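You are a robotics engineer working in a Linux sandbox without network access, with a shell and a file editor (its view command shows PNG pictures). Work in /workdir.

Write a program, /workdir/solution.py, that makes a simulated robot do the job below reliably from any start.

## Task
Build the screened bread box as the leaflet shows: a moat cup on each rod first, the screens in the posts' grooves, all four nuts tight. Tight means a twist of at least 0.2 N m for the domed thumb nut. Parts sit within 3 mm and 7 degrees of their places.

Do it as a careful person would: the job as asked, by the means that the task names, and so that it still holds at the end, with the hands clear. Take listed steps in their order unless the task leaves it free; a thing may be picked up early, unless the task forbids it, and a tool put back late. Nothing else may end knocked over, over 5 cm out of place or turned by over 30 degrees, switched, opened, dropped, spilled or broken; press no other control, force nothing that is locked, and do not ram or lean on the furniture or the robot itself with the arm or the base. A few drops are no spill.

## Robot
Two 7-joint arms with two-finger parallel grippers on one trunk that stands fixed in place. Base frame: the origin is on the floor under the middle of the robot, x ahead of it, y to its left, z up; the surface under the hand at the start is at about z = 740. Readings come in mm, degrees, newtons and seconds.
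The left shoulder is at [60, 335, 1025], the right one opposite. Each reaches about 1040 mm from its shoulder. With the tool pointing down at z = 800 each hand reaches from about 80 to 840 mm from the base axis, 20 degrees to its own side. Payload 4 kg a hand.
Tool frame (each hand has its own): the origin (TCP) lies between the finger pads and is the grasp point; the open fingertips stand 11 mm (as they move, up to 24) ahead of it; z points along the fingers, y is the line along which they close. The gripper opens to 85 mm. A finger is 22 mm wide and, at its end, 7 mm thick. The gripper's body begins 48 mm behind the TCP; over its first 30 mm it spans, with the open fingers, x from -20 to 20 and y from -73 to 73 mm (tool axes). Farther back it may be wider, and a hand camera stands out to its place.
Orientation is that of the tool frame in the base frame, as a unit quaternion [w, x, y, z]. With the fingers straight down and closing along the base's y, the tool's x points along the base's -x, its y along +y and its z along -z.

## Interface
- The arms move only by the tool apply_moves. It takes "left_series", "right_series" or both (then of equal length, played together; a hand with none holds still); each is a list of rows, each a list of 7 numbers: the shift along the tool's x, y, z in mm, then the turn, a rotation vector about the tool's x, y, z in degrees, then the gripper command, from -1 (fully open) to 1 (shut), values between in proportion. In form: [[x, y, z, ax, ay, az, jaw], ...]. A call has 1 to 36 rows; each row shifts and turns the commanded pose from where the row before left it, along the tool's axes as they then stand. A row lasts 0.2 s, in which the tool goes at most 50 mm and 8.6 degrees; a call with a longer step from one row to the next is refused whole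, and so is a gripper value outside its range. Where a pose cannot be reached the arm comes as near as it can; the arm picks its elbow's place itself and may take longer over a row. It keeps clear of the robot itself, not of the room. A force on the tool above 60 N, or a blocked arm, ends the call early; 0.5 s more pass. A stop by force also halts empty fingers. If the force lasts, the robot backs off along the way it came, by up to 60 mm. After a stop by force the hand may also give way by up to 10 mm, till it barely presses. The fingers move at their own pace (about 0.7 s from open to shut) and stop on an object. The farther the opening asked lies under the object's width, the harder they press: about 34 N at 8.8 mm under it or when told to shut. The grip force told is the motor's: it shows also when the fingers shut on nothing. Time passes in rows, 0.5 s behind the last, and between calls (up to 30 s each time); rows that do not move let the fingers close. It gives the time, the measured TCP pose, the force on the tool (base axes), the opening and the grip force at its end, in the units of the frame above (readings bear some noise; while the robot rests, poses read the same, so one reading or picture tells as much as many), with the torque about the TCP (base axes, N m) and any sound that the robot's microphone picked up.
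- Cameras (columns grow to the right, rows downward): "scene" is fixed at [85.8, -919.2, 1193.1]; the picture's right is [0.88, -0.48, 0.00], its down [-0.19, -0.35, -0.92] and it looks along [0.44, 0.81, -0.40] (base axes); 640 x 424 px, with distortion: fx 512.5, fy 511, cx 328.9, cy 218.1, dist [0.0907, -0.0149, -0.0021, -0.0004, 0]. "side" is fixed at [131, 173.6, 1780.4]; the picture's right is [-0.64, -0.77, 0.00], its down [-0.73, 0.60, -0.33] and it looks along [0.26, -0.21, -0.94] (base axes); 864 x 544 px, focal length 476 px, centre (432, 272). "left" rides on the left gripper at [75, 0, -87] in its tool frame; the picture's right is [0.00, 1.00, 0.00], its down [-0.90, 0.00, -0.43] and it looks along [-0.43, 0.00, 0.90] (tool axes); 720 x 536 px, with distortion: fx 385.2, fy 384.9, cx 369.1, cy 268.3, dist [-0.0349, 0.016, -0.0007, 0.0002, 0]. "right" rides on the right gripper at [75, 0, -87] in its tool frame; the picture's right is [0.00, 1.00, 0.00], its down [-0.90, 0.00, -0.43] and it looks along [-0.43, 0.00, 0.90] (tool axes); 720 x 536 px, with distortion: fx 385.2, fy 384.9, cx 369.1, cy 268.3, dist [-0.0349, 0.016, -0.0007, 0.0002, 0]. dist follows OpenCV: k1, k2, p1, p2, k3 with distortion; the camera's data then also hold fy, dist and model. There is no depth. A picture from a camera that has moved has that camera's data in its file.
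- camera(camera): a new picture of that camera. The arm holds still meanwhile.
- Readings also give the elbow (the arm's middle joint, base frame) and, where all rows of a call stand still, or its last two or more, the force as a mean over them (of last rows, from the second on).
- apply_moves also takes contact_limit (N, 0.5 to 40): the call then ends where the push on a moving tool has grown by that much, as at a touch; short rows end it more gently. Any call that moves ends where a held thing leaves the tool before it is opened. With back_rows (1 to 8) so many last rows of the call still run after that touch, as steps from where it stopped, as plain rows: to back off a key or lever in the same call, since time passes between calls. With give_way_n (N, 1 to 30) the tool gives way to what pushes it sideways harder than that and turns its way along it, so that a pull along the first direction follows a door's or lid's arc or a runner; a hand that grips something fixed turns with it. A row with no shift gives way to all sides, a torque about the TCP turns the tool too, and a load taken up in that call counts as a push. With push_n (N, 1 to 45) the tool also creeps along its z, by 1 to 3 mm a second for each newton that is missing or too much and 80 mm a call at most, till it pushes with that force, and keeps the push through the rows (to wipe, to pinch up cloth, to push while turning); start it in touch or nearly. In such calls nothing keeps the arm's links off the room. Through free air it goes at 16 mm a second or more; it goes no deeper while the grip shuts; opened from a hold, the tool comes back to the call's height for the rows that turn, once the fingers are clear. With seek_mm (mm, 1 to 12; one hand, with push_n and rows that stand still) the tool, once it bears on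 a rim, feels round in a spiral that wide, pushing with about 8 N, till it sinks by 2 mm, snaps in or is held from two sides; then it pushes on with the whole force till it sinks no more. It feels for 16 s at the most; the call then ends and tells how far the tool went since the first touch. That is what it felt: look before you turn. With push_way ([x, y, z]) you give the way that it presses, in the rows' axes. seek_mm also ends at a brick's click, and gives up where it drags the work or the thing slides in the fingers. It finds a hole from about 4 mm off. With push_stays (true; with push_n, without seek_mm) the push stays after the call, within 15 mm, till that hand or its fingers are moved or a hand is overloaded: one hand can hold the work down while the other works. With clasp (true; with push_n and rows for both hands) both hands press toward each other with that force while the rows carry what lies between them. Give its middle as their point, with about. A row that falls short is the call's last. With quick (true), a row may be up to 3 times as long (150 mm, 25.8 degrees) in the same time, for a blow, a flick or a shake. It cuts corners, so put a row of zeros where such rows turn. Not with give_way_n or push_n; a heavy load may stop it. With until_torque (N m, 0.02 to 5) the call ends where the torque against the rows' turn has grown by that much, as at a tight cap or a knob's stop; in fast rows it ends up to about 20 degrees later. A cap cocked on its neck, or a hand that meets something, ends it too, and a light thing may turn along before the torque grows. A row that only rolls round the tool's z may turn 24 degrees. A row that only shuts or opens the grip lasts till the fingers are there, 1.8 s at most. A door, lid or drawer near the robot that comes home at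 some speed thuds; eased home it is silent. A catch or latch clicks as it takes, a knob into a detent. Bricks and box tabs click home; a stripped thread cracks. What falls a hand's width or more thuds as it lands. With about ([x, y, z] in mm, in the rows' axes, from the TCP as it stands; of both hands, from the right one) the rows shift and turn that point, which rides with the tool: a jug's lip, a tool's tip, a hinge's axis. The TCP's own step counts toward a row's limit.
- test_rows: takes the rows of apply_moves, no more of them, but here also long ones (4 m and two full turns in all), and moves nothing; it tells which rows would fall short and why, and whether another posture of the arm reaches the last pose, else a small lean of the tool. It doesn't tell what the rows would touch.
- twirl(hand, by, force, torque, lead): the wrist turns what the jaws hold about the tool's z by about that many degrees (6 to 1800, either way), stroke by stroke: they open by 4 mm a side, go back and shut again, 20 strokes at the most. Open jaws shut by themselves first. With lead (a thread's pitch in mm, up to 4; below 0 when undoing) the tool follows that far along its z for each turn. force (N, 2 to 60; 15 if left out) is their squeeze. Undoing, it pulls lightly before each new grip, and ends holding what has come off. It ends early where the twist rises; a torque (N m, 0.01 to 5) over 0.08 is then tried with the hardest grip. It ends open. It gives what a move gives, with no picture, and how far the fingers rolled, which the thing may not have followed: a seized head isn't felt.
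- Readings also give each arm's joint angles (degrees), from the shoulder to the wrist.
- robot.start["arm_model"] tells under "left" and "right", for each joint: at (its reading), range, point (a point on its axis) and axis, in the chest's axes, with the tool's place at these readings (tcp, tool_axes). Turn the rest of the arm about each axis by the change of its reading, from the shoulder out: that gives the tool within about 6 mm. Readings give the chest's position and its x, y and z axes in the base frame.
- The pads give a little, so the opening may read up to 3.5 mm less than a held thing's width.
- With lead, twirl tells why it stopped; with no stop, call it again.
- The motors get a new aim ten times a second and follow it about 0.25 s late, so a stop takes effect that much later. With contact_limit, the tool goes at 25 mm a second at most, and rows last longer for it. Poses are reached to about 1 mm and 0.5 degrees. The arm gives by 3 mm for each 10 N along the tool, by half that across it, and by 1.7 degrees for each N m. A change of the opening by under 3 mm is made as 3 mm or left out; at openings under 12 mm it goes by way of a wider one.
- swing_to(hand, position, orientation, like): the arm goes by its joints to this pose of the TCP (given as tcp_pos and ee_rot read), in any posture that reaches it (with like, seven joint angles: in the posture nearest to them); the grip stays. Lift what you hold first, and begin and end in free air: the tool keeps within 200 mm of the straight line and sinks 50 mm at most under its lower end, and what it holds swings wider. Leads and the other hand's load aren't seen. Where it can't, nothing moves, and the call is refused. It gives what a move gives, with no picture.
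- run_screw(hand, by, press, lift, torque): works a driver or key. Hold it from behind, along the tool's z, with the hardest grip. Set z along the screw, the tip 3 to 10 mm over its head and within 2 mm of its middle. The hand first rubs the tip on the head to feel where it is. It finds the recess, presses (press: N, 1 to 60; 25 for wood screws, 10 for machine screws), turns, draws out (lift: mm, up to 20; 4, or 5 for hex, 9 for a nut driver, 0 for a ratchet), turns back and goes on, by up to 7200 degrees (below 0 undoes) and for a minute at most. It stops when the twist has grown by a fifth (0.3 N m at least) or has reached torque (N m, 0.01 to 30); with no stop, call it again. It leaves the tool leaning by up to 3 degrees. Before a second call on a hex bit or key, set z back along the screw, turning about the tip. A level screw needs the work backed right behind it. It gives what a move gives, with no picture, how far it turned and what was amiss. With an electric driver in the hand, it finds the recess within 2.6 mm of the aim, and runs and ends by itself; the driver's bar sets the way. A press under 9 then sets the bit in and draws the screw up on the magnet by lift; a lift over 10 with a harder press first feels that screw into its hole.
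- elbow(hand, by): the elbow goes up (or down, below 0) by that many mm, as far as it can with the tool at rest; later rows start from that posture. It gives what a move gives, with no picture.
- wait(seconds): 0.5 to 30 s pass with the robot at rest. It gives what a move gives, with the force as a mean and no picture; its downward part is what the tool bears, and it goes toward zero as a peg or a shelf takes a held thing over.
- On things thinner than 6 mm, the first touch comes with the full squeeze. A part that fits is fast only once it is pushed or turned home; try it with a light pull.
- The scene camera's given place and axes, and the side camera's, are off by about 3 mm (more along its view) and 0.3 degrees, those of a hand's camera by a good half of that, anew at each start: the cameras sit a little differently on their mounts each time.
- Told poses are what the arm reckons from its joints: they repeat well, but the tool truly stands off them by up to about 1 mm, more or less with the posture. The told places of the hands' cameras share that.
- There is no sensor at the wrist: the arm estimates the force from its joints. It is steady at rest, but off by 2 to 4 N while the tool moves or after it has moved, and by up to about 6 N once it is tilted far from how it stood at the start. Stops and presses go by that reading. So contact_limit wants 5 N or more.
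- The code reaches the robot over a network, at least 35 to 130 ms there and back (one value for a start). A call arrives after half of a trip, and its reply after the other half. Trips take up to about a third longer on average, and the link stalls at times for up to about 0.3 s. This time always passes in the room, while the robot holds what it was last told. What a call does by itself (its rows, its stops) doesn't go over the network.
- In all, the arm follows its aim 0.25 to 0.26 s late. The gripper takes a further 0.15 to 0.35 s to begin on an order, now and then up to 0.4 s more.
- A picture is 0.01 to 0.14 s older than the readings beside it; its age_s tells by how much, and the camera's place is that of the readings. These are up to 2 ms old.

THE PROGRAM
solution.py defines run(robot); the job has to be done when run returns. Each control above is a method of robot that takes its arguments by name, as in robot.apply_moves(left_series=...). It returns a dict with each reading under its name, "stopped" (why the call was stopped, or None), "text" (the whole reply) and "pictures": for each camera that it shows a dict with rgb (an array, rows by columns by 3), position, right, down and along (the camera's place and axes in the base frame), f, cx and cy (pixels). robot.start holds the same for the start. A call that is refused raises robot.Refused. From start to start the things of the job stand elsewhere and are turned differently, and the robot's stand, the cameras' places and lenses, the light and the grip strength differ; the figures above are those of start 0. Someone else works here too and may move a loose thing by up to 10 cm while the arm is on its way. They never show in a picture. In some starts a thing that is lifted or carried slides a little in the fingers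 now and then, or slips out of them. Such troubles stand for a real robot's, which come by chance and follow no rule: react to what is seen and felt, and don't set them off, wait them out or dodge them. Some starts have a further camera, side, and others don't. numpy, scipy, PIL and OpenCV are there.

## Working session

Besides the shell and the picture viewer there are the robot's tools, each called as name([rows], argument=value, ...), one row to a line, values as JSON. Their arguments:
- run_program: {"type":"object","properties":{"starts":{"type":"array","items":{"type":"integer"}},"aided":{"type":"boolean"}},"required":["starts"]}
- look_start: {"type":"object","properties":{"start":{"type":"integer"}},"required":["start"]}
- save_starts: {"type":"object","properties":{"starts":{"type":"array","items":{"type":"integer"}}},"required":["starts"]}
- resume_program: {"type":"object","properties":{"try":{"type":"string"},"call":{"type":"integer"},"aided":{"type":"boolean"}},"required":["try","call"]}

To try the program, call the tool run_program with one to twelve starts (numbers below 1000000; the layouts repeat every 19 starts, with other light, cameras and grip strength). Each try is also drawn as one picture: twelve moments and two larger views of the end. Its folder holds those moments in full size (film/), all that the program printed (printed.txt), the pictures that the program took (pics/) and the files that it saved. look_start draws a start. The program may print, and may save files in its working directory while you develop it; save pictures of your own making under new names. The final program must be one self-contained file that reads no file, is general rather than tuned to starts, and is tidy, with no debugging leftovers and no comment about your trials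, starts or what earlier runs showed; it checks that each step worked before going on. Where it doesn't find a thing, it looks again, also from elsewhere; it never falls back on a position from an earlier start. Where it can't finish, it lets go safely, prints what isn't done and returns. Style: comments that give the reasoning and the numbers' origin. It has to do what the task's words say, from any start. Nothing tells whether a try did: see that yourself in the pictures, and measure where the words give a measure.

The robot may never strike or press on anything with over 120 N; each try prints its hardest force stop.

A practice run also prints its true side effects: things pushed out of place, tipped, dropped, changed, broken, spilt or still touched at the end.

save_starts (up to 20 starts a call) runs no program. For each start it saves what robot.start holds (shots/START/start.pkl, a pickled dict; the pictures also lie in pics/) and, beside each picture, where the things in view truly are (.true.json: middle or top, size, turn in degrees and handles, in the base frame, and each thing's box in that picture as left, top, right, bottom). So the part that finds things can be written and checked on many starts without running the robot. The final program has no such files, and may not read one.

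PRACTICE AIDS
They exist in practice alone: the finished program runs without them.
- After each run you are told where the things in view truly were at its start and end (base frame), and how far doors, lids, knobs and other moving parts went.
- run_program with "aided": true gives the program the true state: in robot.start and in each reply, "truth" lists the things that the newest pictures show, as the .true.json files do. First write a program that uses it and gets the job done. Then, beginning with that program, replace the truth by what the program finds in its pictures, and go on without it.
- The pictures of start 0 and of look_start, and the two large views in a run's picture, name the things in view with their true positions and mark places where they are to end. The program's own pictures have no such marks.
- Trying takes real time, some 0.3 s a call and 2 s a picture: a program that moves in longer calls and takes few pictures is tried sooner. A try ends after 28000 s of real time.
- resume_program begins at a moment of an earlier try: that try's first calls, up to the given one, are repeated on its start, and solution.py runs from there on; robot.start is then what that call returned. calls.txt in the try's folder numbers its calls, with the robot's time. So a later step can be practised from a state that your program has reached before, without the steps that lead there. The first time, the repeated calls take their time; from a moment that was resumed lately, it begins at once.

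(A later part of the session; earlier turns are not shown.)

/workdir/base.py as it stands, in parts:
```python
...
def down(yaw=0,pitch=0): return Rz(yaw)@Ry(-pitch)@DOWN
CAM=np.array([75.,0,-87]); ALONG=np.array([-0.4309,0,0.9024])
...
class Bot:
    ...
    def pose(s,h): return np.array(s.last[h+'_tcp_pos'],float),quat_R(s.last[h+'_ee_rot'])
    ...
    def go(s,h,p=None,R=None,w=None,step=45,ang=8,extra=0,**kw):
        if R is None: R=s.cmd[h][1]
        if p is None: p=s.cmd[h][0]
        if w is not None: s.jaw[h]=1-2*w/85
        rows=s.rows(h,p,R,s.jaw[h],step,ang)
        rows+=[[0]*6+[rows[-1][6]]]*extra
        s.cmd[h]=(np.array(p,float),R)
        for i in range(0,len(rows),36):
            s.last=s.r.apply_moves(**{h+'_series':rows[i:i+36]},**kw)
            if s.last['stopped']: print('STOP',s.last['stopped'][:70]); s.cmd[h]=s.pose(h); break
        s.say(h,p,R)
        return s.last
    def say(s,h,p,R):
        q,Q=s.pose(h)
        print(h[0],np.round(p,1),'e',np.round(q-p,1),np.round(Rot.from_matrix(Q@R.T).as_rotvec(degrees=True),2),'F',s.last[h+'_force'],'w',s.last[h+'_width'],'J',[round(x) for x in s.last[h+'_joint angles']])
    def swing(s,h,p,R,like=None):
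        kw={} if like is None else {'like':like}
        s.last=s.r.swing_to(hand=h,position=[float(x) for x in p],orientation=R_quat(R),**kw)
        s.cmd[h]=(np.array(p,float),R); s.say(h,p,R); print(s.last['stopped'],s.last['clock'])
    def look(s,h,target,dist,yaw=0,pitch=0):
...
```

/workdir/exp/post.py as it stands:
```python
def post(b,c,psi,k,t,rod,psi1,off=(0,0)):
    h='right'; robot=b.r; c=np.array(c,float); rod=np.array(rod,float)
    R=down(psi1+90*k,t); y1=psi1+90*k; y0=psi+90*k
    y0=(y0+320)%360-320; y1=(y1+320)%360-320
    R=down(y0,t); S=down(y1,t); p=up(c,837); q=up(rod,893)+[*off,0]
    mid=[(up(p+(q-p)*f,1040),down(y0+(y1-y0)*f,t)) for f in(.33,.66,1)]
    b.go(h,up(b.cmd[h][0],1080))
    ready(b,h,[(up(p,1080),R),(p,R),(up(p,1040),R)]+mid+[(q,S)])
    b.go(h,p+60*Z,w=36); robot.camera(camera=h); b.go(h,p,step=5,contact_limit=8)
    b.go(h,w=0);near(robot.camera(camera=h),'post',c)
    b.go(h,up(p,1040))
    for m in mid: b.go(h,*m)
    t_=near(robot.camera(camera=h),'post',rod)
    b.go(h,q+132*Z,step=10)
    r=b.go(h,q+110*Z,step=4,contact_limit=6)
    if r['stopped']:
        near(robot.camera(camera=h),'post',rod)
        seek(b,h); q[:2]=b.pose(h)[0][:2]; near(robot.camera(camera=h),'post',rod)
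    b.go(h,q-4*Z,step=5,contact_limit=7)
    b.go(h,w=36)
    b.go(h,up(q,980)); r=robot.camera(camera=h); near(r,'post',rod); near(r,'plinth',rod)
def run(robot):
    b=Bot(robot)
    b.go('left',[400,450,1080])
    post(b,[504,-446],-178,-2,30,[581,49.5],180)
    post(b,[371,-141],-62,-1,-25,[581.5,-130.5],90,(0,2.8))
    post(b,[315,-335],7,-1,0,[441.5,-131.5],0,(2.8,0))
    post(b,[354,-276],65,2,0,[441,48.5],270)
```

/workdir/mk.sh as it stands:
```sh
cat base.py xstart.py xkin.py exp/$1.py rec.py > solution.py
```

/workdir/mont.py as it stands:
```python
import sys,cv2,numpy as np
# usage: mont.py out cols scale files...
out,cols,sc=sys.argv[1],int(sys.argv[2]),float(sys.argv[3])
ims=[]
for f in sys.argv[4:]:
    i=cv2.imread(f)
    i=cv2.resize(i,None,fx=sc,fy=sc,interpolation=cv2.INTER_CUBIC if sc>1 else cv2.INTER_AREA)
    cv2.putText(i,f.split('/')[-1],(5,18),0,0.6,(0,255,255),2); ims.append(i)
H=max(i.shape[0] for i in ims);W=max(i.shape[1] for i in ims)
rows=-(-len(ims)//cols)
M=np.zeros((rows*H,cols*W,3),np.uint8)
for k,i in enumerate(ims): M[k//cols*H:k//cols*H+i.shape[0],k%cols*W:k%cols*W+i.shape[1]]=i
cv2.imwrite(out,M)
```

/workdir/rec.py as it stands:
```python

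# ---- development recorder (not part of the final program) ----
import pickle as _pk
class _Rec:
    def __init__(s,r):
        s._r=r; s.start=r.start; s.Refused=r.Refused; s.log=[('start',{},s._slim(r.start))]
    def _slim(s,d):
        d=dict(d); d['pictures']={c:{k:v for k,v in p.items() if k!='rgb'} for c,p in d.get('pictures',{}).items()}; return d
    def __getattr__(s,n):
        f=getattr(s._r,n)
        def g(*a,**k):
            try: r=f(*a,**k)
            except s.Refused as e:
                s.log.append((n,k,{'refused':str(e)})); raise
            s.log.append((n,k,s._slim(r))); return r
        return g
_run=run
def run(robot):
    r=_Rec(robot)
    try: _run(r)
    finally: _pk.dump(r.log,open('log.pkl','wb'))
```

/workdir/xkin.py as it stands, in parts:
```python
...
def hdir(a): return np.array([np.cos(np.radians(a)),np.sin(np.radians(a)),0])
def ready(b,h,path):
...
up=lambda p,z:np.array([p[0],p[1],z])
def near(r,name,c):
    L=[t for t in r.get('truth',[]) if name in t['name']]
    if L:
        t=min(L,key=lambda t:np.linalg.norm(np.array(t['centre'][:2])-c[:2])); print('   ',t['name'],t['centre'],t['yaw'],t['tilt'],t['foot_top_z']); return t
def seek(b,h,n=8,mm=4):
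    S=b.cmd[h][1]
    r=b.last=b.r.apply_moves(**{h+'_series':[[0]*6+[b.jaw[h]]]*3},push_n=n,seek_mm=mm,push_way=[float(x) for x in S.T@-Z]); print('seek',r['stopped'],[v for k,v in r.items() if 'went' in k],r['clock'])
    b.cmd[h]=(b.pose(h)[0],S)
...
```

resume_program(try="013_start0", call=130, aided=true)

```text
start 0: the program ran to its end; ended at 343 s after 76 calls; force stops 0; side effects: none; picture: runs/014_start0/film.png
truly, at the start (base frame, mm): bread box plinth middle [510.0, -40.0, 831.0], turned -90.0 degrees; rimmed floor board middle [541.0, 231.0, 768.0], turned -94.0 degrees; green roof board middle [501.0, -295.0, 769.0], turned -81.0 degrees; moat cup middle [293.0, -211.0, 756.0], turned -91.0 degrees; grooved post middle [371.0, -141.0, 792.0], turned -62.0 degrees; moat cup middle [285.0, -281.0, 756.0], turned -95.0 degrees; grooved post middle [354.0, -276.0, 792.0], turned 65.0 degrees; moat cup middle [300.0, -391.0, 756.0], turned -90.0 degrees; grooved post middle [315.0, -335.0, 792.0], turned 7.0 degrees; moat cup middle [355.0, -477.0, 756.0], turned 70.0 degrees; grooved post middle [504.0, -446.0, 792.0], turned -178.0 degrees; long fly screen middle [383.0, 245.0, 798.0], turned -105.0 degrees; long fly screen middle [350.0, 254.0, 798.0], turned -105.0 degrees; short fly screen middle [317.0, 263.0, 798.0], turned -105.0 degrees; short fly screen middle [284.0, 271.0, 798.0], turned -105.0 degrees; domed thumb nut middle [348.0, -10.0, 750.0], turned -51.0 degrees
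truly, at the end (base frame, mm): bread box plinth middle [511.0, -41.0, 831.0], turned -90.0 degrees; rimmed floor board middle [511.0, -41.0, 794.0], turned -90.0 degrees; green roof board middle [501.0, -295.0, 769.0], turned -81.0 degrees; moat cup middle [441.0, 48.0, 772.0], turned -61.0 degrees; grooved post middle [556.0, -128.0, 848.0], turned 73.0 degrees; moat cup middle [442.0, -132.0, 772.0], turned -60.0 degrees; grooved post middle [441.0, 48.0, 848.0], turned -90.0 degrees; moat cup middle [581.0, -130.0, 772.0], turned -101.0 degrees; grooved post middle [442.0, -131.0, 853.0], turned -28.0 degrees; moat cup middle [580.0, 50.0, 772.0], turned 32.0 degrees; grooved post middle [579.0, 49.0, 962.0], turned 180.0 degrees; long fly screen middle [383.0, 245.0, 798.0], turned -105.0 degrees; long fly screen middle [350.0, 254.0, 798.0], turned -105.0 degrees; short fly screen middle [317.0, 263.0, 798.0], turned -105.0 degrees; short fly screen middle [284.0, 271.0, 798.0], turned -105.0 degrees; domed thumb nut middle [348.0, -10.0, 750.0], turned -51.0 degrees
0, 32, 78, 32]
r [ 440.5 -130.1 1008.6] e [0.  0.  0.1] [0. 0. 0.] F [-0.3, -0.6, -0.7] w 35.9 J [-13, 33, -68, 90, 32, 78, 32]
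r [ 440.5 -130.2  980. ] e [ 0.   0.3 -0.5] [-0.    0.    0.16] F [0.1, -1.2, 2.1] w 35.9 J [-13, 35, -66, 93, 34, 74, 31]
    grooved post [442.0, -131.0, 853.0] -28.0 0 [801.0, 906.0]
    bread box plinth [511.0, -41.0, 831.0] -90.0 0 [740.0, 921.0]
r [ 440.5 -130.2 1080. ] e [-0.2 -0.8  0. ] [0.08 0.08 0.  ] F [-0.4, -2.0, -0.1] w 35.9 J [-13, 30, -70, 80, 29, 89, 36]
r [ 354. -276. 1080.] e [-0.1  0.2 -0.2] [0.25 0.03 0.09] F [-1.4, 0.3, 0.4] w 35.9 J [-58, 34, -109, 100, 32, 92, 11]
None 318.1
margin 16.1 [[-57.0, 36.0, -110.0, 100.0, 33.0, 93.0, 10.0], [26.0, 43.0, -34.0, 80.0, 25.0, 65.0, -154.0]]
r [ 354. -276.  897.] e [-0.8  0.2 -0.2] [0.04 0.16 0.09] F [-0.9, 0.9, 0.9] w 35.9 J [-46, 43, -88, 124, 49, 64, -2]
r [ 354. -276.  837.] e [0.1 0.4 0.4] [0.1  0.06 0.25] F [0.5, -1.4, 0.2] w 35.9 J [-40, 47, -77, 129, 59, 56, -9]
r [ 354. -276.  837.] e [-0.1  0.1  0.2] [0.1  0.06 0.25] F [-0.2, -0.8, -0.4] w 21.8 J [-40, 47, -77, 129, 59, 56, -9]
    grooved post [354.0, -276.0, 793.0] 65.0 0 [740.0, 845.0]
r [ 354. -276. 1040.] e [-0.3  0.6  0.6] [0.25 0.03 0.09] F [-0.5, -1.3, -1.0] w 21.8 J [-57, 36, -106, 106, 34, 86, 10]
r [ 382.7 -168.9 1040. ] e [0.4 0.5 0.4] [ 0.14 -0.21 -0.07] F [-0.3, -1.4, -0.9] w 21.8 J [-28, 23, -75, 97, 22, 77, -37]
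r [ 411.4  -61.8 1040. ] e [-0.   0.3  0.3] [ 0.11 -0.4   0.1 ] F [0.8, -0.8, -1.0] w 21.8 J [4, 27, -52, 84, 21, 80, -94]
r [ 441.    48.5 1040. ] e [ 0.2 -0.1 -1. ] [-0.08  0.24 -0.16] F [0.1, -0.5, -0.3] w 21.8 J [28, 36, -35, 62, 20, 87, -148]
    grooved post [441.0, 49.0, 995.0] -91.0 1 [942.0, 1047.0]
r [ 441.    48.5 1025. ] e [0.4 0.3 0. ] [ 0.08  0.08 -0.16] F [-0.6, -0.7, 1.0] w 21.8 J [27, 37, -35, 65, 20, 84, -148]
r [ 441.    48.5 1003. ] e [ 0.5  0.1 -0.7] [ 0.08  0.08 -0.  ] F [0.2, -0.8, 0.8] w 21.8 J [26, 38, -36, 68, 21, 81, -150]
STOP stopped in row 23 (right hand): the force on the tool changed by as mu
r [441.   48.5 889. ] e [ 0.  -0.4  8.5] [ 0.08  0.08 -0.  ] F [-1.3, -0.9, 1.4] w 21.8 J [27, 43, -33, 79, 24, 65, -153]
r [441.   48.1 897.5] e [0. 0. 0.] [0. 0. 0.] F [-1.4, -0.8, 1.7] w 36.3 J [27, 43, -33, 79, 24, 65, -153]
r [441.   48.5 980. ] e [ 0.6  1.  -0.4] [0. 0. 0.] F [-0.5, 0.1, -1.1] w 36.3 J [27, 38, -34, 70, 21, 77, -150]
    grooved post [441.0, 48.0, 848.0] -90.0 0 [796.0, 901.0]
    bread box plinth [511.0, -41.0, 831.0] -90.0 0 [740.0, 921.0]
```

```bash
cd /workdir && grep -v "^r \[.*w 36" runs/014_start0/printed.txt | cut -c1-110
```

```text
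l [ 400  450 1080] e [ 0.7  0.4 -0.7] [ 0.   -0.13  0.22] F [0.2, 1.2, -0.1] w 34.4 J [-77, 46, -51, 82, -22, 
r [ 439.1  -40.7 1080. ] e [-0.2  0.   0.6] [0. 0. 0.] F [0.9, 0.4, -2.2] w 85.1 J [12, 16, -48, 93, 36, 66, -
r [ 504. -446. 1080.] e [-0.1  0.4 -0.1] [ 0.16 -0.16  0.06] F [0.2, -1.1, -1.8] w 85.1 J [-69, 63, -126, 105,
None 231.4
margin 16.2 [[-68.0, 64.0, -127.0, 105.0, 75.0, 95.0, 134.0], [12.0, 66.0, -78.0, 84.0, 95.0, 84.0, 85.0]]
r [ 504. -446.  897.] e [-0.2  0.1 -0.2] [ 0.13 -0.02  0.17] F [1.2, 0.1, 0.3] w 35.9 J [-69, 79, -109, 125, 9
r [ 504. -446.  837.] e [0.2 0.6 0. ] [ 0.13 -0.02  0.17] F [-1.2, -1.4, 0.1] w 35.9 J [-69, 86, -102, 129, 10
r [ 504. -446.  837.] e [0.2 0.7 0.1] [ 0.13 -0.02  0.17] F [-1.3, -1.3, 0.3] w 21.8 J [-69, 86, -102, 129, 10
    grooved post [504.0, -445.0, 793.0] -178.0 0 [740.0, 845.0]
r [ 504. -446. 1040.] e [-0.7  0.2  1.2] [ 0.13 -0.02  0.17] F [-0.8, -3.0, -2.4] w 21.8 J [-70, 66, -123, 110
r [ 529.4 -282.5 1040. ] e [-0.5 -0.   0.4] [-0.13 -0.02  0.05] F [0.7, -2.0, -1.4] w 21.8 J [-46, 55, -112, 1
r [ 554.8 -119.  1040. ] e [0.1 0.7 0.6] [-0.13 -0.02  0.24] F [0.3, -1.3, -0.7] w 21.8 J [-16, 50, -97, 96, 8
r [ 581.    49.5 1040. ] e [-0.2 -0.1 -0.4] [ 0.14 -0.02 -0.08] F [1.1, -0.7, -1.2] w 21.8 J [14, 55, -83, 70,
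    grooved post [580.0, 50.0, 996.0] 180.0 0 [943.0, 1048.0]
r [ 581.    49.5 1025. ] e [-0.3  0.4  0.2] [-0.05 -0.13 -0.25] F [0.6, -1.5, 1.5] w 21.8 J [13, 56, -82, 72, 
r [ 581.    49.5 1003. ] e [-0.5  0.   3.3] [-0.05 -0.16 -0.25] F [0.1, -0.5, 5.3] w 21.8 J [13, 57, -81, 74, 
STOP stopped in row 3 (right hand): the force on the tool changed by as muc
r [581.   49.5 889. ] e [ -0.4  -0.3 117.3] [-0.05 -0.13 -0.25] F [-0.1, -0.8, 1.0] w 21.8 J [13, 57, -82, 74,
r [ 580.6   49.2 1006.3] e [-0.1  0.1  0. ] [ 0.11 -0.    0.03] F [-0.3, -0.6, 0.3] w 35.9 J [13, 57, -82, 74,
r [581.   49.5 980. ] e [ 0.1  0.8 -0.1] [-0.   -0.03 -0.  ] F [-0.5, 0.0, -0.4] w 35.9 J [13, 59, -80, 77, 87
    grooved post [580.0, 49.0, 962.0] 180.0 0 [909.0, 1014.0]
    bread box plinth [511.0, -41.0, 831.0] -90.0 0 [740.0, 921.0]
r [ 581.    49.5 1080. ] e [0.4 0.6 0.3] [0.11 0.22 0.03] F [1.9, -1.7, -1.7] w 35.9 J [15, 52, -83, 64, 82, 9
r [ 371. -141. 1080.] e [-0.5 -0.2  0.3] [ 0.02 -0.23 -0.03] F [0.9, -1.4, 0.2] w 35.9 J [-36, 44, -125, 113, 
None 260.2
margin -99.0 [[-34.0, 47.0, -126.0, 113.0, 60.0, 88.0, -69.0], [4.0, 84.0, -113.0, 35.0, 87.0, 126.0, 133.0]]
r [ 371. -141.  897.] e [ 0.1  0.5 -0.9] [ 0.08 -0.1   0.11] F [-0.7, -1.9, -1.5] w 35.9 J [-25, 52, -99, 137,
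r [ 371. -141.  837.] e [-0.2  0.   0.6] [ 0.08 -0.1   0.11] F [1.0, -1.3, -1.1] w 35.9 J [-18, 58, -87, 142, 
r [ 371. -141.  837.] e [-0.1  0.   0.7] [ 0.11 -0.21  0.1 ] F [0.6, -1.0, -1.0] w 21.8 J [-18, 58, -87, 142, 
    grooved post [371.0, -141.0, 793.0] -62.0 0 [740.0, 845.0]
r [ 371. -141. 1040.] e [-0.1  0.6  0.9] [ 0.1 -0.1 -0. ] F [-0.5, -1.3, -1.1] w 21.8 J [-36, 45, -121, 119, 6
r [ 440.5 -136.6 1040. ] e [0.4 0.3 0.1] [ 0.09  0.4  -0.13] F [-3.0, -0.3, -0.7] w 21.8 J [-30, 70, -125, 101
r [ 509.9 -132.2 1040. ] e [-0.2  0.8  0.5] [0.19 0.2  0.03] F [-0.7, 0.6, -0.1] w 21.8 J [-18, 70, -110, 66, 
r [ 581.5 -127.7 1040. ] e [-23.2  -1.2   0.8] [  0.07   0.12 -17.22] F [-0.1, 0.1, 0.5] w 21.8 J [6, 56, -40,
    grooved post [557.0, -128.0, 993.0] 73.0 1 [941.0, 1046.0]
r [ 581.5 -127.7 1025. ] e [-23.9  -2.    0.4] [  0.07   0.12 -17.22] F [-1.3, 0.2, 0.3] w 21.8 J [5, 56, -40,
r [ 581.5 -127.7 1003. ] e [-23.8  -1.9   0.5] [  0.05   0.23 -17.33] F [1.1, 0.9, -0.6] w 21.8 J [4, 56, -40,
STOP stopped in row 23 (right hand): the force on the tool changed by as mu
r [ 581.5 -127.7  889. ] e [-23.3  -1.1   7.1] [ -0.04   0.12 -17.19] F [0.5, 0.9, 1.1] w 21.8 J [1, 60, -39, 
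r [ 558.2 -128.8  896.1] e [-0.1  0.1  0. ] [0. 0. 0.] F [0.5, 1.1, 0.5] w 35.9 J [1, 60, -39, 51, 16, 95, 133
r [ 581.5 -127.7  980. ] e [-1.4 -0.6  0.5] [ 0.09 -0.13 -0.03] F [-1.3, 0.0, -1.7] w 35.9 J [5, 60, -39, 32, 
    grooved post [557.0, -128.0, 848.0] 73.0 0 [796.0, 901.0]
    bread box plinth [511.0, -41.0, 831.0] -90.0 0 [740.0, 921.0]
r [ 581.5 -127.7 1080. ] e [ -0.5  -1.6 -54.4] [ 0.55 -1.63 -0.17] F [1.1, -0.2, -1.1] w 35.9 J [8, 58, -31, 2
r [ 315. -335. 1080.] e [0.4 0.1 0. ] [0.16 0.01 0.22] F [-0.6, -0.8, -0.5] w 35.9 J [-81, 31, -117, 106, 27, 
None 291.3
margin 8.7 [[-83.0, 30.0, -117.0, 106.0, 26.0, 89.0, 59.0], [-10.0, 41.0, -60.0, 101.0, 40.0, 62.0, 26.0]]
r [ 315. -335.  897.] e [ 0.3 -0.1  0.8] [0.07 0.25 0.22] F [0.0, -0.6, -0.2] w 35.9 J [-64, 35, -89, 130, 43,
r [ 315. -335.  837.] e [0.2 0.2 0.2] [0.15 0.17 0.29] F [-0.1, 0.8, -1.5] w 35.9 J [-53, 38, -74, 136, 55, 47
r [ 315. -335.  837.] e [0.2 0.2 0.3] [ 0.15  0.17 -0.19] F [-0.1, -0.4, -1.7] w 21.8 J [-53, 38, -74, 136, 55
    grooved post [315.0, -335.0, 793.0] 7.0 1 [740.0, 845.0]
r [ 315. -335. 1040.] e [-0.1 -0.2  0.4] [ 0.31  0.18 -0.19] F [0.9, 0.3, -2.3] w 21.8 J [-81, 31, -113, 112, 
r [ 357.7 -267.8 1040. ] e [ 0.2  0.6 -0.2] [-0.32 -0.01 -0.07] F [-0.5, -0.1, -1.1] w 21.8 J [-59, 24, -96, 1
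r [ 400.3 -200.7 1040. ] e [-0.2 -0.4 -0.2] [ 0.08 -0.08 -0.19] F [-0.4, -1.2, -1.3] w 21.8 J [-34, 26, -79, 9
r [ 444.3 -131.5 1040. ] e [-0.5  0.2 -0.1] [-0.32  0.16 -0.16] F [-0.1, -1.0, -1.3] w 21.8 J [-14, 33, -70, 8
    grooved post [444.0, -132.0, 993.0] 0.0 1 [940.0, 1046.0]
r [ 444.3 -131.5 1025. ] e [-0.1  0.4  0.1] [-0.24  0.08 -0.16] F [-0.1, 0.2, -1.3] w 21.8 J [-14, 34, -69, 87
STOP stopped in row 3 (right hand): the force on the tool changed by as muc
r [ 444.3 -131.5 1003. ] e [ 0.3  0.5 17.9] [-0.24  0.08 -0.08] F [-0.9, -0.2, 0.8] w 21.8 J [-14, 34, -69, 87
    grooved post [444.0, -132.0, 974.0] 0.0 1 [921.0, 1027.0]
seek stopped in row 3 (right hand): it sank and bears again, or is held from two sides; the commanded pose is 
    grooved post [441.0, -131.0, 962.0] 0.0 1 [909.0, 1015.0]
STOP stopped in row 2 (right hand): the force on the tool changed by as muc
r [ 440.5 -130.2  889. ] e [  0.    0.1 119.6] [-0.16 -0.65 -0.08] F [-0.4, -0.9, -0.3] w 21.8 J [-13, 33, -68
r [ 440.5 -130.1 1008.6] e [0.  0.  0.1] [0. 0. 0.] F [-0.3, -0.6, -0.7] w 35.9 J [-13, 33, -68, 90, 32, 78, 3
r [ 440.5 -130.2  980. ] e [ 0.   0.3 -0.5] [-0.    0.    0.16] F [0.1, -1.2, 2.1] w 35.9 J [-13, 35, -66, 93,
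    grooved post [442.0, -131.0, 853.0] -28.0 0 [801.0, 906.0]
    bread box plinth [511.0, -41.0, 831.0] -90.0 0 [740.0, 921.0]
r [ 440.5 -130.2 1080. ] e [-0.2 -0.8  0. ] [0.08 0.08 0.  ] F [-0.4, -2.0, -0.1] w 35.9 J [-13, 30, -70, 80, 
r [ 354. -276. 1080.] e [-0.1  0.2 -0.2] [0.25 0.03 0.09] F [-1.4, 0.3, 0.4] w 35.9 J [-58, 34, -109, 100, 32,
None 318.1
margin 16.1 [[-57.0, 36.0, -110.0, 100.0, 33.0, 93.0, 10.0], [26.0, 43.0, -34.0, 80.0, 25.0, 65.0, -154.0]]
r [ 354. -276.  897.] e [-0.8  0.2 -0.2] [0.04 0.16 0.09] F [-0.9, 0.9, 0.9] w 35.9 J [-46, 43, -88, 124, 49, 
r [ 354. -276.  837.] e [0.1 0.4 0.4] [0.1  0.06 0.25] F [0.5, -1.4, 0.2] w 35.9 J [-40, 47, -77, 129, 59, 56,
r [ 354. -276.  837.] e [-0.1  0.1  0.2] [0.1  0.06 0.25] F [-0.2, -0.8, -0.4] w 21.8 J [-40, 47, -77, 129, 59
    grooved post [354.0, -276.0, 793.0] 65.0 0 [740.0, 845.0]
r [ 354. -276. 1040.] e [-0.3  0.6  0.6] [0.25 0.03 0.09] F [-0.5, -1.3, -1.0] w 21.8 J [-57, 36, -106, 106, 3
r [ 382.7 -168.9 1040. ] e [0.4 0.5 0.4] [ 0.14 -0.21 -0.07] F [-0.3, -1.4, -0.9] w 21.8 J [-28, 23, -75, 97, 
r [ 411.4  -61.8 1040. ] e [-0.   0.3  0.3] [ 0.11 -0.4   0.1 ] F [0.8, -0.8, -1.0] w 21.8 J [4, 27, -52, 84, 
r [ 441.    48.5 1040. ] e [ 0.2 -0.1 -1. ] [-0.08  0.24 -0.16] F [0.1, -0.5, -0.3] w 21.8 J [28, 36, -35, 62,
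    grooved post [441.0, 49.0, 995.0] -91.0 1 [942.0, 1047.0]
r [ 441.    48.5 1025. ] e [0.4 0.3 0. ] [ 0.08  0.08 -0.16] F [-0.6, -0.7, 1.0] w 21.8 J [27, 37, -35, 65, 20
r [ 441.    48.5 1003. ] e [ 0.5  0.1 -0.7] [ 0.08  0.08 -0.  ] F [0.2, -0.8, 0.8] w 21.8 J [26, 38, -36, 68, 
STOP stopped in row 23 (right hand): the force on the tool changed by as mu
r [441.   48.5 889. ] e [ 0.  -0.4  8.5] [ 0.08  0.08 -0.  ] F [-1.3, -0.9, 1.4] w 21.8 J [27, 43, -33, 79, 24
    grooved post [441.0, 48.0, 848.0] -90.0 0 [796.0, 901.0]
    bread box plinth [511.0, -41.0, 831.0] -90.0 0 [740.0, 921.0]
```

```bash
cd /workdir && python - <<'E'
s=open('exp/post.py').read()
a=s.index("    r=b.go(h,q+110*Z"); b=s.index("    b.go(h,w=36)\n    b.go(h,up(q,980))")
s=s[:a]+'''    for k in range(5):
        r=b.go(h,q-8*Z,step=4,contact_limit=6)
        near(robot.camera(camera=h),'post',rod)
        if b.pose(h)[0][2]<q[2]+2.5: break
        seek(b,h,mm=3); q[:2]=b.pose(h)[0][:2]; near(robot.camera(camera=h),'post',rod)
'''+s[b:]
s=s.replace("-62,-1,-25,","-62,-1,0,").replace("q=up(rod,893)","q=up(rod,894)")
open('exp/post.py','w').write(s)
s=open('base.py').read()
s=s.replace("    def say(s,h,p,R):\n","    quiet=False\n    def say(s,h,p,R):\n        if s.quiet and not s.last['stopped']: return\n").replace("if s.last['stopped']: print('STOP',s.last['stopped'][:70]);","if s.last['stopped']: print('STOP',s.last['stopped'][29:70],end=' ');")
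s=s.replace(",'J',[round(x) for x in s.last[h+'_joint angles']])",")").replace("; print(s.last['stopped'],s.last['clock'])","")
open('base.py','w').write(s)
E
sed -i 's/    b=Bot(robot)$/    b=Bot(robot); b.quiet=True/' exp/post.py; sed -i "s/print('seek',r\['stopped'\],/print('seek',(r['stopped'] or '')[29:80],/" xkin.py; bash mk.sh post
```

```text
(no output)
```

resume_program(try="013_start0", call=130, aided=true)

```text
start 0: the program ran to its end; ended at 482 s after 121 calls; force stops 0; side effects: none; picture: runs/015_start0/film.png
truly, at the start (base frame, mm): bread box plinth middle [510.0, -40.0, 831.0], turned -90.0 degrees; rimmed floor board middle [541.0, 231.0, 768.0], turned -94.0 degrees; green roof board middle [501.0, -295.0, 769.0], turned -81.0 degrees; moat cup middle [293.0, -211.0, 756.0], turned -91.0 degrees; grooved post middle [371.0, -141.0, 792.0], turned -62.0 degrees; moat cup middle [285.0, -281.0, 756.0], turned -95.0 degrees; grooved post middle [354.0, -276.0, 792.0], turned 65.0 degrees; moat cup middle [300.0, -391.0, 756.0], turned -90.0 degrees; grooved post middle [315.0, -335.0, 792.0], turned 7.0 degrees; moat cup middle [355.0, -477.0, 756.0], turned 70.0 degrees; grooved post middle [504.0, -446.0, 792.0], turned -178.0 degrees; long fly screen middle [383.0, 245.0, 798.0], turned -105.0 degrees; long fly screen middle [350.0, 254.0, 798.0], turned -105.0 degrees; short fly screen middle [317.0, 263.0, 798.0], turned -105.0 degrees; short fly screen middle [284.0, 271.0, 798.0], turned -105.0 degrees; domed thumb nut middle [348.0, -10.0, 750.0], turned -51.0 degrees
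truly, at the end (base frame, mm): bread box plinth middle [510.0, -48.0, 831.0], turned -91.0 degrees; rimmed floor board middle [510.0, -49.0, 794.0], turned -91.0 degrees; green roof board middle [501.0, -295.0, 769.0], turned -81.0 degrees; moat cup middle [442.0, 43.0, 772.0], turned -62.0 degrees; grooved post middle [577.0, -139.0, 848.0], turned 90.0 degrees; moat cup middle [438.0, -137.0, 772.0], turned -62.0 degrees; grooved post middle [442.0, 43.0, 848.0], turned -90.0 degrees; moat cup middle [577.0, -139.0, 772.0], turned -103.0 degrees; grooved post middle [437.0, -137.0, 848.0], turned 0.0 degrees; moat cup middle [582.0, 41.0, 772.0], turned 30.0 degrees; grooved post middle [581.0, 40.0, 848.0], turned 180.0 degrees; long fly screen middle [383.0, 245.0, 798.0], turned -105.0 degrees; long fly screen middle [350.0, 254.0, 798.0], turned -105.0 degrees; short fly screen middle [317.0, 263.0, 798.0], turned -105.0 degrees; short fly screen middle [284.0, 271.0, 798.0], turned -105.0 degrees; domed thumb nut middle [348.0, -10.0, 750.0], turned -51.0 degrees
ed post [440.0, -129.0, 962.0] 0.0 1 [909.0, 1015.0]
STOP : the force on the tool changed by as muc r [ 439.8 -127.5  886. ] e [  0.   -0.1 120.2] [-0.81 -0.81  0.16] F [0.3, -0.9, 0.1] w 21.8
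    grooved post [440.0, -129.0, 962.0] 0.0 1 [909.0, 1015.0]
seek  [[1.5, -1.8, -79.9]] 393.7
    grooved post [441.0, -130.0, 882.0] 0.0 0 [829.0, 935.0]
STOP ): the force on the tool changed by as mu r [ 441.3 -129.2  886. ] e [-0.5 -0.2 12.1] [0.65 0.81 0.16] F [1.4, -1.8, 1.2] w 21.8
    grooved post [441.0, -130.0, 854.0] 0.0 0 [801.0, 906.0]
seek  [[-3.0, -5.5, -0.4]] 413.7
    grooved post [437.0, -135.0, 853.0] 0.0 0 [801.0, 906.0]
STOP : the force on the tool changed by as muc r [ 437.9 -134.8  886. ] e [ 0.2  0.  11.8] [ 0.24  0.24 -0.08] F [-0.3, 2.5, 0.1] w 21.8
    grooved post [438.0, -135.0, 854.0] 0.0 0 [801.0, 906.0]
seek : it sank and bears again, or is held from two side [[-0.5, -0.2, -0.3]] 428.5
    grooved post [437.0, -137.0, 849.0] 0.0 0 [796.0, 901.0]
STOP : the force on the tool changed by as muc r [ 437.4 -135.8  886. ] e [-0.1  0.   6.5] [-0.81 -0.32 -0.16] F [-0.8, -1.7, -0.5] w 21.8
    grooved post [437.0, -137.0, 849.0] 0.0 0 [796.0, 901.0]
    grooved post [437.0, -137.0, 848.0] 0.0 0 [796.0, 901.0]
    bread box plinth [510.0, -48.0, 831.0] -91.0 0 [740.0, 921.0]
margin 16.1 [[-50.0, 45.0, -117.0, 100.0, 40.0, 100.0, -2.0], [23.0, 45.0, -40.0, 79.0, 30.0, 66.0, -157.0]]
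    grooved post [354.0, -276.0, 793.0] 65.0 0 [740.0, 845.0]
    grooved post [440.0, 49.0, 995.0] -90.0 1 [943.0, 1048.0]
STOP : the force on the tool changed by as muc r [441.   48.5 886. ] e [ -0.2   0.2 132.4] [-0.    0.16  0.16] F [-1.4, 0.4, 0.6] w 21.8
    grooved post [440.0, 49.0, 974.0] -90.0 1 [921.0, 1027.0]
seek : it sank and bears again, or is held from two side [[0.3, -2.5, -23.3]] 465.3
    grooved post [441.0, 46.0, 951.0] -90.0 3 [898.0, 1004.0]
STOP : the force on the tool changed by as muc r [441.3  46.2 886. ] e [ -0.1   0.  108.3] [ 0.24 -0.73 -0.57] F [-1.4, -1.8, -0.8] w 21.8
    grooved post [441.0, 46.0, 951.0] -90.0 3 [898.0, 1004.0]
seek  [[-0.2, -3.1, -78.8]] 476.8
    grooved post [441.0, 43.0, 872.0] -90.0 1 [819.0, 925.0]
STOP : the force on the tool changed by as muc r [441.  43. 886.] e [ 0.3 -0.1  6.3] [-0.32 -0.32 -0.08] F [0.7, 1.0, 1.2] w 21.8
    grooved post [441.0, 43.0, 849.0] -90.0 1 [796.0, 901.0]
    grooved post [442.0, 43.0, 848.0] -90.0 0 [796.0, 901.0]
    bread box plinth [510.0, -48.0, 831.0] -91.0 0 [740.0, 921.0]
```

```bash
cd /workdir && head -14 runs/015_start0/printed.txt | cut -c1-180; tail -1 runs/015_start0/calls.txt; python mont.py v1.png 3 0.75 $(ls runs/015_start0/pics/*right.png | sed -n '1,3p;8,10p')
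```

```text
margin 16.2 [[-68.0, 64.0, -127.0, 105.0, 75.0, 95.0, 134.0], [12.0, 66.0, -79.0, 84.0, 95.0, 84.0, 85.0]]
    grooved post [504.0, -446.0, 793.0] -178.0 0 [740.0, 845.0]
    grooved post [580.0, 49.0, 995.0] -179.0 0 [942.0, 1048.0]
STOP : the force on the tool changed by as muc r [581.   49.5 886. ] e [ -0.1  -0.2 120.3] [ 0.08 -0.02  0.14] F [-0.7, -0.1, 0.9] w 21.8
    grooved post [581.0, 50.0, 961.0] -180.0 0 [909.0, 1014.0]
seek  [] 261.0
    grooved post [580.0, 50.0, 882.0] -180.0 0 [830.0, 935.0]
STOP ): the force on the tool changed by as mu r [580.5  49.8 886. ] e [-0.1  0.1 12.6] [ 0.   -0.11 -0.  ] F [2.0, -0.6, 0.3] w 21.8
    grooved post [580.0, 50.0, 854.0] -180.0 0 [801.0, 906.0]
seek : it sank and bears again, or is held from two side [[5.3, -5.6, -5.1]] 274.6
    grooved post [585.0, 45.0, 848.0] 180.0 0 [796.0, 901.0]
STOP : the force on the tool changed by as muc r [585.5  44.5 886. ] e [0.  0.  7.6] [ 0.15  0.   -0.55] F [-0.8, -1.2, -0.5] w 21.8
    grooved post [585.0, 45.0, 848.0] 180.0 0 [796.0, 901.0]
    grooved post [585.0, 45.0, 848.0] 180.0 0 [796.0, 901.0]
251 482.2 s camera
```

View /workdir/v1.png

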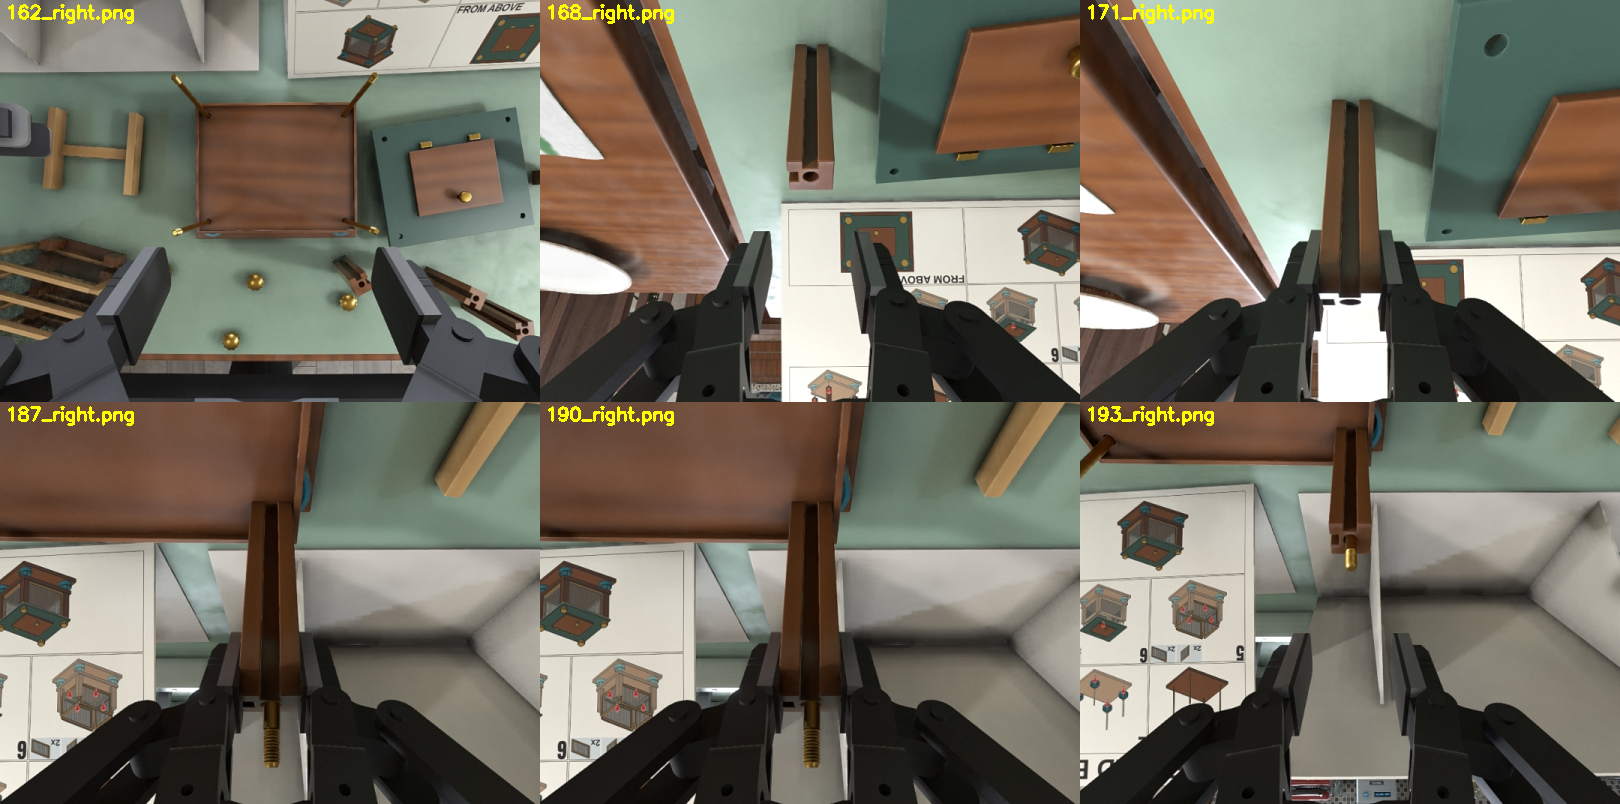

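```bash
cd /workdir && cat > exp/scr.py <<'E'
def scr(b,c,y0,A,B,y1,t=0,off=0):
    h='left'; robot=b.r; c=np.array(c,float); m=(np.array(A)+np.array(B))/2
    R=down(y0,t); S=down(y1,t); p=up(c,850); q=up(m,900)+off*hdir(y1+90)
    mid=[(up(p+(q-p)*f,1050),down(y0+(y1-y0)*f,t)) for f in(.33,.66,1)]
    b.go(h,up(b.cmd[h][0],1080))
    ready(b,h,[(up(p,1080),R),(p,R),(up(p,1040),R)]+mid+[(q,S)])
    b.go(h,p+60*Z,w=20); robot.camera(camera=h); b.go(h,p,step=5,contact_limit=8)
    b.go(h,w=0);near(robot.camera(camera=h),'screen',c); print('w',b.last['left_width'])
    b.go(h,up(p,1050),step=20)
    for x in mid: b.go(h,*x)
    b.go(h,q+112*Z,step=10)
    t_=near(robot.camera(camera=h),'screen',m); robot.camera(camera='right')
    d=up(m-t_['centre'][:2],0)@hdir(y1)*hdir(y1); q=q+d; print('d',d)
    b.go(h,q+110*Z,step=10)
    for k in range(4):
        r=b.go(h,q-8*Z,step=3,contact_limit=5)
        near(robot.camera(camera='right'),'screen',m)
        if b.pose(h)[0][2]<q[2]+2.5: break
        seek(b,h,mm=3); q[:2]=b.pose(h)[0][:2]; near(robot.camera(camera='right'),'screen',m)
    b.go(h,w=20)
    b.go(h,up(q,1000)); r=robot.camera(camera=h); near(r,'screen',m); near(r,'plinth',m)
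def run(robot):
    b=Bot(robot); b.quiet=True
    b.go('right',up(b.cmd['right'][0],1080))
    R=down(-270,10); ready(b,'right',[(np.array([510,-330,1080])-R@CAM,R)]); b.go('right',w=85)
    scr(b,[383,245],75,[577.4,-138.8],[581.3,40.5],88.8)
    scr(b,[350,254],75,[437.4,-136.5],[441.6,43.2],88.7,0,1.5)
    scr(b,[317,263],75,[437.4,-136.5],[577.4,-138.8],-1,20)
    scr(b,[284,271],75,[441.6,43.2],[581.3,40.5],179,0)
E
bash mk.sh scr
```

```text
(no output)
```

resume_program(try="015_start0", call=251, aided=true)

```text
start 0: the program ran to its end; ended at 804 s after 129 calls; force stops 0; side effects: none; picture: runs/016_start0/film.png
truly, at the start (base frame, mm): bread box plinth middle [510.0, -40.0, 831.0], turned -90.0 degrees; rimmed floor board middle [541.0, 231.0, 768.0], turned -94.0 degrees; green roof board middle [501.0, -295.0, 769.0], turned -81.0 degrees; moat cup middle [293.0, -211.0, 756.0], turned -91.0 degrees; grooved post middle [371.0, -141.0, 792.0], turned -62.0 degrees; moat cup middle [285.0, -281.0, 756.0], turned -95.0 degrees; grooved post middle [354.0, -276.0, 792.0], turned 65.0 degrees; moat cup middle [300.0, -391.0, 756.0], turned -90.0 degrees; grooved post middle [315.0, -335.0, 792.0], turned 7.0 degrees; moat cup middle [355.0, -477.0, 756.0], turned 70.0 degrees; grooved post middle [504.0, -446.0, 792.0], turned -178.0 degrees; long fly screen middle [383.0, 245.0, 798.0], turned -105.0 degrees; long fly screen middle [350.0, 254.0, 798.0], turned -105.0 degrees; short fly screen middle [317.0, 263.0, 798.0], turned -105.0 degrees; short fly screen middle [284.0, 271.0, 798.0], turned -105.0 degrees; domed thumb nut middle [348.0, -10.0, 750.0], turned -51.0 degrees
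truly, at the end (base frame, mm): bread box plinth middle [507.0, -50.0, 831.0], turned -97.0 degrees; rimmed floor board middle [507.0, -50.0, 794.0], turned -97.0 degrees; green roof board middle [501.0, -295.0, 769.0], turned -81.0 degrees; moat cup middle [448.0, 47.0, 772.0], turned -68.0 degrees; grooved post middle [565.0, -147.0, 848.0], turned 89.0 degrees; moat cup middle [427.0, -131.0, 772.0], turned -67.0 degrees; grooved post middle [358.0, 55.0, 751.0], turned -110.0 degrees; moat cup middle [566.0, -147.0, 772.0], turned -108.0 degrees; grooved post middle [438.0, -62.0, 807.0], turned -4.0 degrees; moat cup middle [587.0, 32.0, 772.0], turned 25.0 degrees; grooved post middle [586.0, 31.0, 848.0], turned 171.0 degrees; long fly screen middle [595.0, -74.0, 800.0], turned -12.0 degrees; long fly screen middle [438.0, -56.0, 870.0], turned -91.0 degrees; short fly screen middle [517.0, -135.0, 850.0], turned -174.0 degrees; short fly screen middle [509.0, 41.0, 848.0], turned 1.0 degrees; domed thumb nut middle [348.0, -10.0, 750.0], turned -51.0 degrees
05.0, 105.0, 36.0, 99.0, 36.0], [26.0, 64.0, -73.0, 70.0, 80.0, 84.0, 89.0]]
    short fly screen [317.0, 263.0, 798.0] -105.0 0 [746.0, 850.0]
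w 5.5
    short fly screen [506.0, -137.0, 959.0] 179.0 0 [907.0, 1011.0]
d [ 1.41091592 -0.02462763  0.        ]
STOP  the force on the tool changed by as much l [ 508.8 -137.7  892. ] e [  0.4   0.3 113.4] [ 0.21 -0.15  0.46] F [-0.6, -2.1, 0.3] w 5.5
    short fly screen [508.0, -137.0, 953.0] 179.0 1 [900.0, 1005.0]
seek  [[-0.2, 0.6, -5.6]] 696.6
    short fly screen [513.0, -137.0, 947.0] -178.0 8 [887.0, 1008.0]
STOP  the force on the tool changed by as much l [ 508.1 -136.7  892. ] e [  0.6   1.1 106.4] [-0.39 -0.25  2.84] F [-0.9, -0.4, 0.7] w 5.5
    short fly screen [515.0, -135.0, 947.0] -178.0 9 [885.0, 1008.0]
seek  [[-0.4, 1.1, -4.5]] 715.3
    short fly screen [520.0, -134.0, 944.0] -176.0 17 [876.0, 1012.0]
STOP  the force on the tool changed by as much l [ 507.9 -134.4  892. ] e [  0.   -0.7 101.5] [-0.16  0.11  2.18] F [0.2, -1.0, 1.0] w 5.5
    short fly screen [520.0, -134.0, 943.0] -175.0 17 [875.0, 1011.0]
seek  [] 729.2
    short fly screen [521.0, -134.0, 864.0] -175.0 17 [796.0, 932.0]
STOP  the force on the tool changed by as much l [ 508.8 -135.3  892. ] e [ 0.2  0.  21.4] [0. 0. 0.] F [-0.8, -0.9, 1.0] w 5.5
    short fly screen [521.0, -134.0, 864.0] -175.0 17 [796.0, 931.0]
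seek  [[1.4, 1.0, -8.6]] 747.9
    short fly screen [515.0, -134.0, 855.0] -172.0 7 [796.0, 915.0]
    short fly screen [517.0, -135.0, 850.0] -174.0 2 [796.0, 905.0]
    bread box plinth [507.0, -50.0, 831.0] -97.0 0 [740.0, 921.0]
margin 6.0 [[-42.0, 54.0, -134.0, 109.0, 38.0, 110.0, 13.0], [2.0, 55.0, -66.0, 79.0, 50.0, 78.0, -67.0]]
    short fly screen [284.0, 271.0, 798.0] -105.0 0 [746.0, 850.0]
w 5.5
    short fly screen [511.0, 41.0, 960.0] -1.0 1 [908.0, 1012.0]
d [ 0.43503065 -0.00759349 -0.        ]
STOP : the force on the tool changed by as muc l [511.9  41.8 892. ] e [-0.6 -1.2 35.6] [-0.23 -0.11  0.2 ] F [-0.5, -4.7, 0.1] w 5.5
    short fly screen [511.0, 41.0, 875.0] -1.0 0 [823.0, 927.0]
seek  [[-3.3, 0.1, -0.6]] 799.0
    short fly screen [508.0, 41.0, 848.0] 1.0 1 [796.0, 900.0]
STOP  the force on the tool changed by as much l [508.8  41.1 892. ] e [0.6 0.4 7.9] [-0.12 -0.11  1.03] F [0.1, -2.8, 0.3] w 5.5
    short fly screen [509.0, 42.0, 848.0] 0.0 0 [796.0, 900.0]
    short fly screen [509.0, 41.0, 848.0] 1.0 0 [796.0, 900.0]
    bread box plinth [507.0, -50.0, 831.0] -97.0 0 [740.0, 921.0]
```

```bash
cd /workdir && head -32 runs/016_start0/printed.txt | cut -c1-180; tail -1 runs/016_start0/calls.txt; ls runs/016_start0/pics/*.png | cut -d/ -f4 | tr '\n' ' '
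```

```text
margin 99.0 [[-2.0, 22.0, -9.0, 88.0, -7.0, 70.0, -94.0], [-2.0, 22.0, -9.0, 88.0, -7.0, 70.0, -94.0]]
margin 10.1 [[-9.0, 4.0, -26.0, 96.0, 2.0, 80.0, 88.0], [28.0, 55.0, -23.0, 49.0, 19.0, 79.0, 46.0]]
    long fly screen [383.0, 245.0, 798.0] -105.0 0 [746.0, 850.0]
w 5.5
    long fly screen [579.0, -50.0, 960.0] -91.0 0 [908.0, 1012.0]
d [0.01795066 0.85695544 0.        ]
STOP  the force on the tool changed by as much l [579.4 -48.3 892. ] e [ -0.4  -0.7 112.5] [ 0.08 -0.24  0.23] F [0.2, -1.2, -0.6] w 5.5
    long fly screen [579.0, -48.0, 952.0] -91.0 1 [899.0, 1006.0]
seek  it sank and bears again, or is held from two sides [[-1.0, -3.7, -5.6]] 518.6
    long fly screen [578.0, -48.0, 946.0] -91.0 6 [886.0, 1006.0]
STOP  the force on the tool changed by as much l [577.8 -52.7 892. ] e [ -0.4  -0.9 104.3] [ 2.51 -0.26 -0.56] F [0.4, -1.6, -0.7] w 5.5
    long fly screen [578.0, -48.0, 945.0] -91.0 6 [884.0, 1006.0]
seek  it sank and bears again, or is held from two sides [[-1.7, -9.6, -14.9]] 525.5
    long fly screen [576.0, -49.0, 932.0] -91.0 18 [857.0, 1007.0]
STOP  the force on the tool changed by as much l [575.3 -63.6 892. ] e [-0.2  0.  87.7] [ 8.11 -0.6  -0.06] F [1.2, -2.0, 0.7] w 5.5
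    long fly screen [576.0, -48.0, 931.0] -91.0 19 [855.0, 1007.0]
seek  it sank and bears again, or is held from two sides [[-0.9, -4.9, -9.2]] 530.1
    long fly screen [576.0, -50.0, 923.0] -92.0 25 [840.0, 1005.0]
STOP  the force on the tool changed by as much l [574.1 -69.9 892. ] e [-0.8  0.2 77.1] [ 2.78 -0.29 -0.82] F [0.6, -1.1, 2.6] w 5.5
    long fly screen [576.0, -50.0, 923.0] -92.0 25 [840.0, 1006.0]
seek  it sank and bears again, or is held from two sides [[3.2, 0.9, -6.3]] 543.3
    long fly screen [578.0, -45.0, 919.0] -89.0 31 [831.0, 1006.0]
    long fly screen [578.0, -45.0, 917.0] -88.0 33 [829.0, 1006.0]
    bread box plinth [509.0, -48.0, 831.0] -94.0 0 [740.0, 921.0]
margin 17.2 [[-55.0, 31.0, -107.0, 100.0, 30.0, 90.0, 50.0], [16.0, 52.0, -60.0, 79.0, 45.0, 74.0, 14.0]]
    long fly screen [350.0, 254.0, 798.0] -105.0 0 [746.0, 850.0]
w 5.5
    long fly screen [438.0, -47.0, 960.0] -91.0 0 [908.0, 1013.0]
d [0.0087106  0.38384209 0.        ]
STOP : the force on the tool changed by as muc l [438.  -46.2 892. ] e [-0.1 -0.3 29.7] [-0.   -0.16  0.17] F [0.8, -0.6, 1.4] w 5.5
    long fly screen [438.0, -46.0, 870.0] -91.0 0 [818.0, 922.0]
seek  [[-0.3, -3.2, -1.1]] 597.0
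380 803.5 s camera
297_right.png 304_left.png 308_left.png 314_left.png 315_right.png 318_right.png 320_right.png 322_right.png 324_right.png 326_right.png 329_right.png 331_right.png 333_right.png 336_left.png 341_left.png 344_left.png 350_left.png 351_right.png 354_right.png 357_right.png 359_right.png 361_right.png 363_right.png 366_right.png 368_right.png 370_right.png 373_left.png 377_left.png 381_left.png 387_left.png 388_right.png 391_right.png 393_right.png 395_right.png 398_right.png 400_right.png 402_right.png 404_right.png 406_right.png 409_left.png 414_left.png 417_left.png 423_left.png 424_right.png 427_right.png 430_right.png 432_right.png 435_left.png 
```

```bash
cd /workdir && sed -n 32,48p runs/016_start0/printed.txt | cut -c1-180; python mont.py v1.png 3 0.75 runs/016_start0/pics/{304_left,308_left,314_left,315_right,318_right,354_right}.png
```

```text
seek  [[-0.3, -3.2, -1.1]] 597.0
    long fly screen [438.0, -50.0, 870.0] -90.0 1 [818.0, 922.0]
STOP  the force on the tool changed by as much l [437.7 -49.8 892. ] e [-0.5 -0.2 28.6] [-0.08 -0.24  0.24] F [1.4, -1.1, 0.5] w 5.5
    long fly screen [438.0, -50.0, 870.0] -91.0 1 [818.0, 922.0]
seek  [[-0.1, -3.0, -0.7]] 615.4
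    long fly screen [438.0, -53.0, 870.0] -92.0 1 [818.0, 922.0]
STOP  the force on the tool changed by as much l [437.3 -53.  892. ] e [-0.7 -0.3 27.8] [ 0.   -0.16 -0.89] F [0.3, -1.1, 0.3] w 5.5
    long fly screen [437.0, -53.0, 870.0] -92.0 1 [818.0, 922.0]
seek  [[-0.1, -3.0, -1.1]] 633.8
    long fly screen [438.0, -56.0, 870.0] -92.0 1 [818.0, 922.0]
STOP  the force on the tool changed by as much l [437.  -55.9 892. ] e [-0.5  0.4 27.1] [-0.32  0.17  0.32] F [0.6, -1.3, 3.0] w 5.5
    long fly screen [437.0, -56.0, 870.0] -91.0 1 [818.0, 922.0]
seek  [[3.6, 0.4, -1.0]] 652.5
    long fly screen [438.0, -56.0, 870.0] -91.0 1 [818.0, 922.0]
    long fly screen [438.0, -56.0, 870.0] -91.0 0 [818.0, 922.0]
    bread box plinth [507.0, -50.0, 831.0] -97.0 0 [740.0, 921.0]
margin 13.3 [[-41.0, 25.0, -105.0, 105.0, 36.0, 99.0, 36.0], [26.0, 64.0, -73.0, 70.0, 80.0, 84.0, 89.0]]
```

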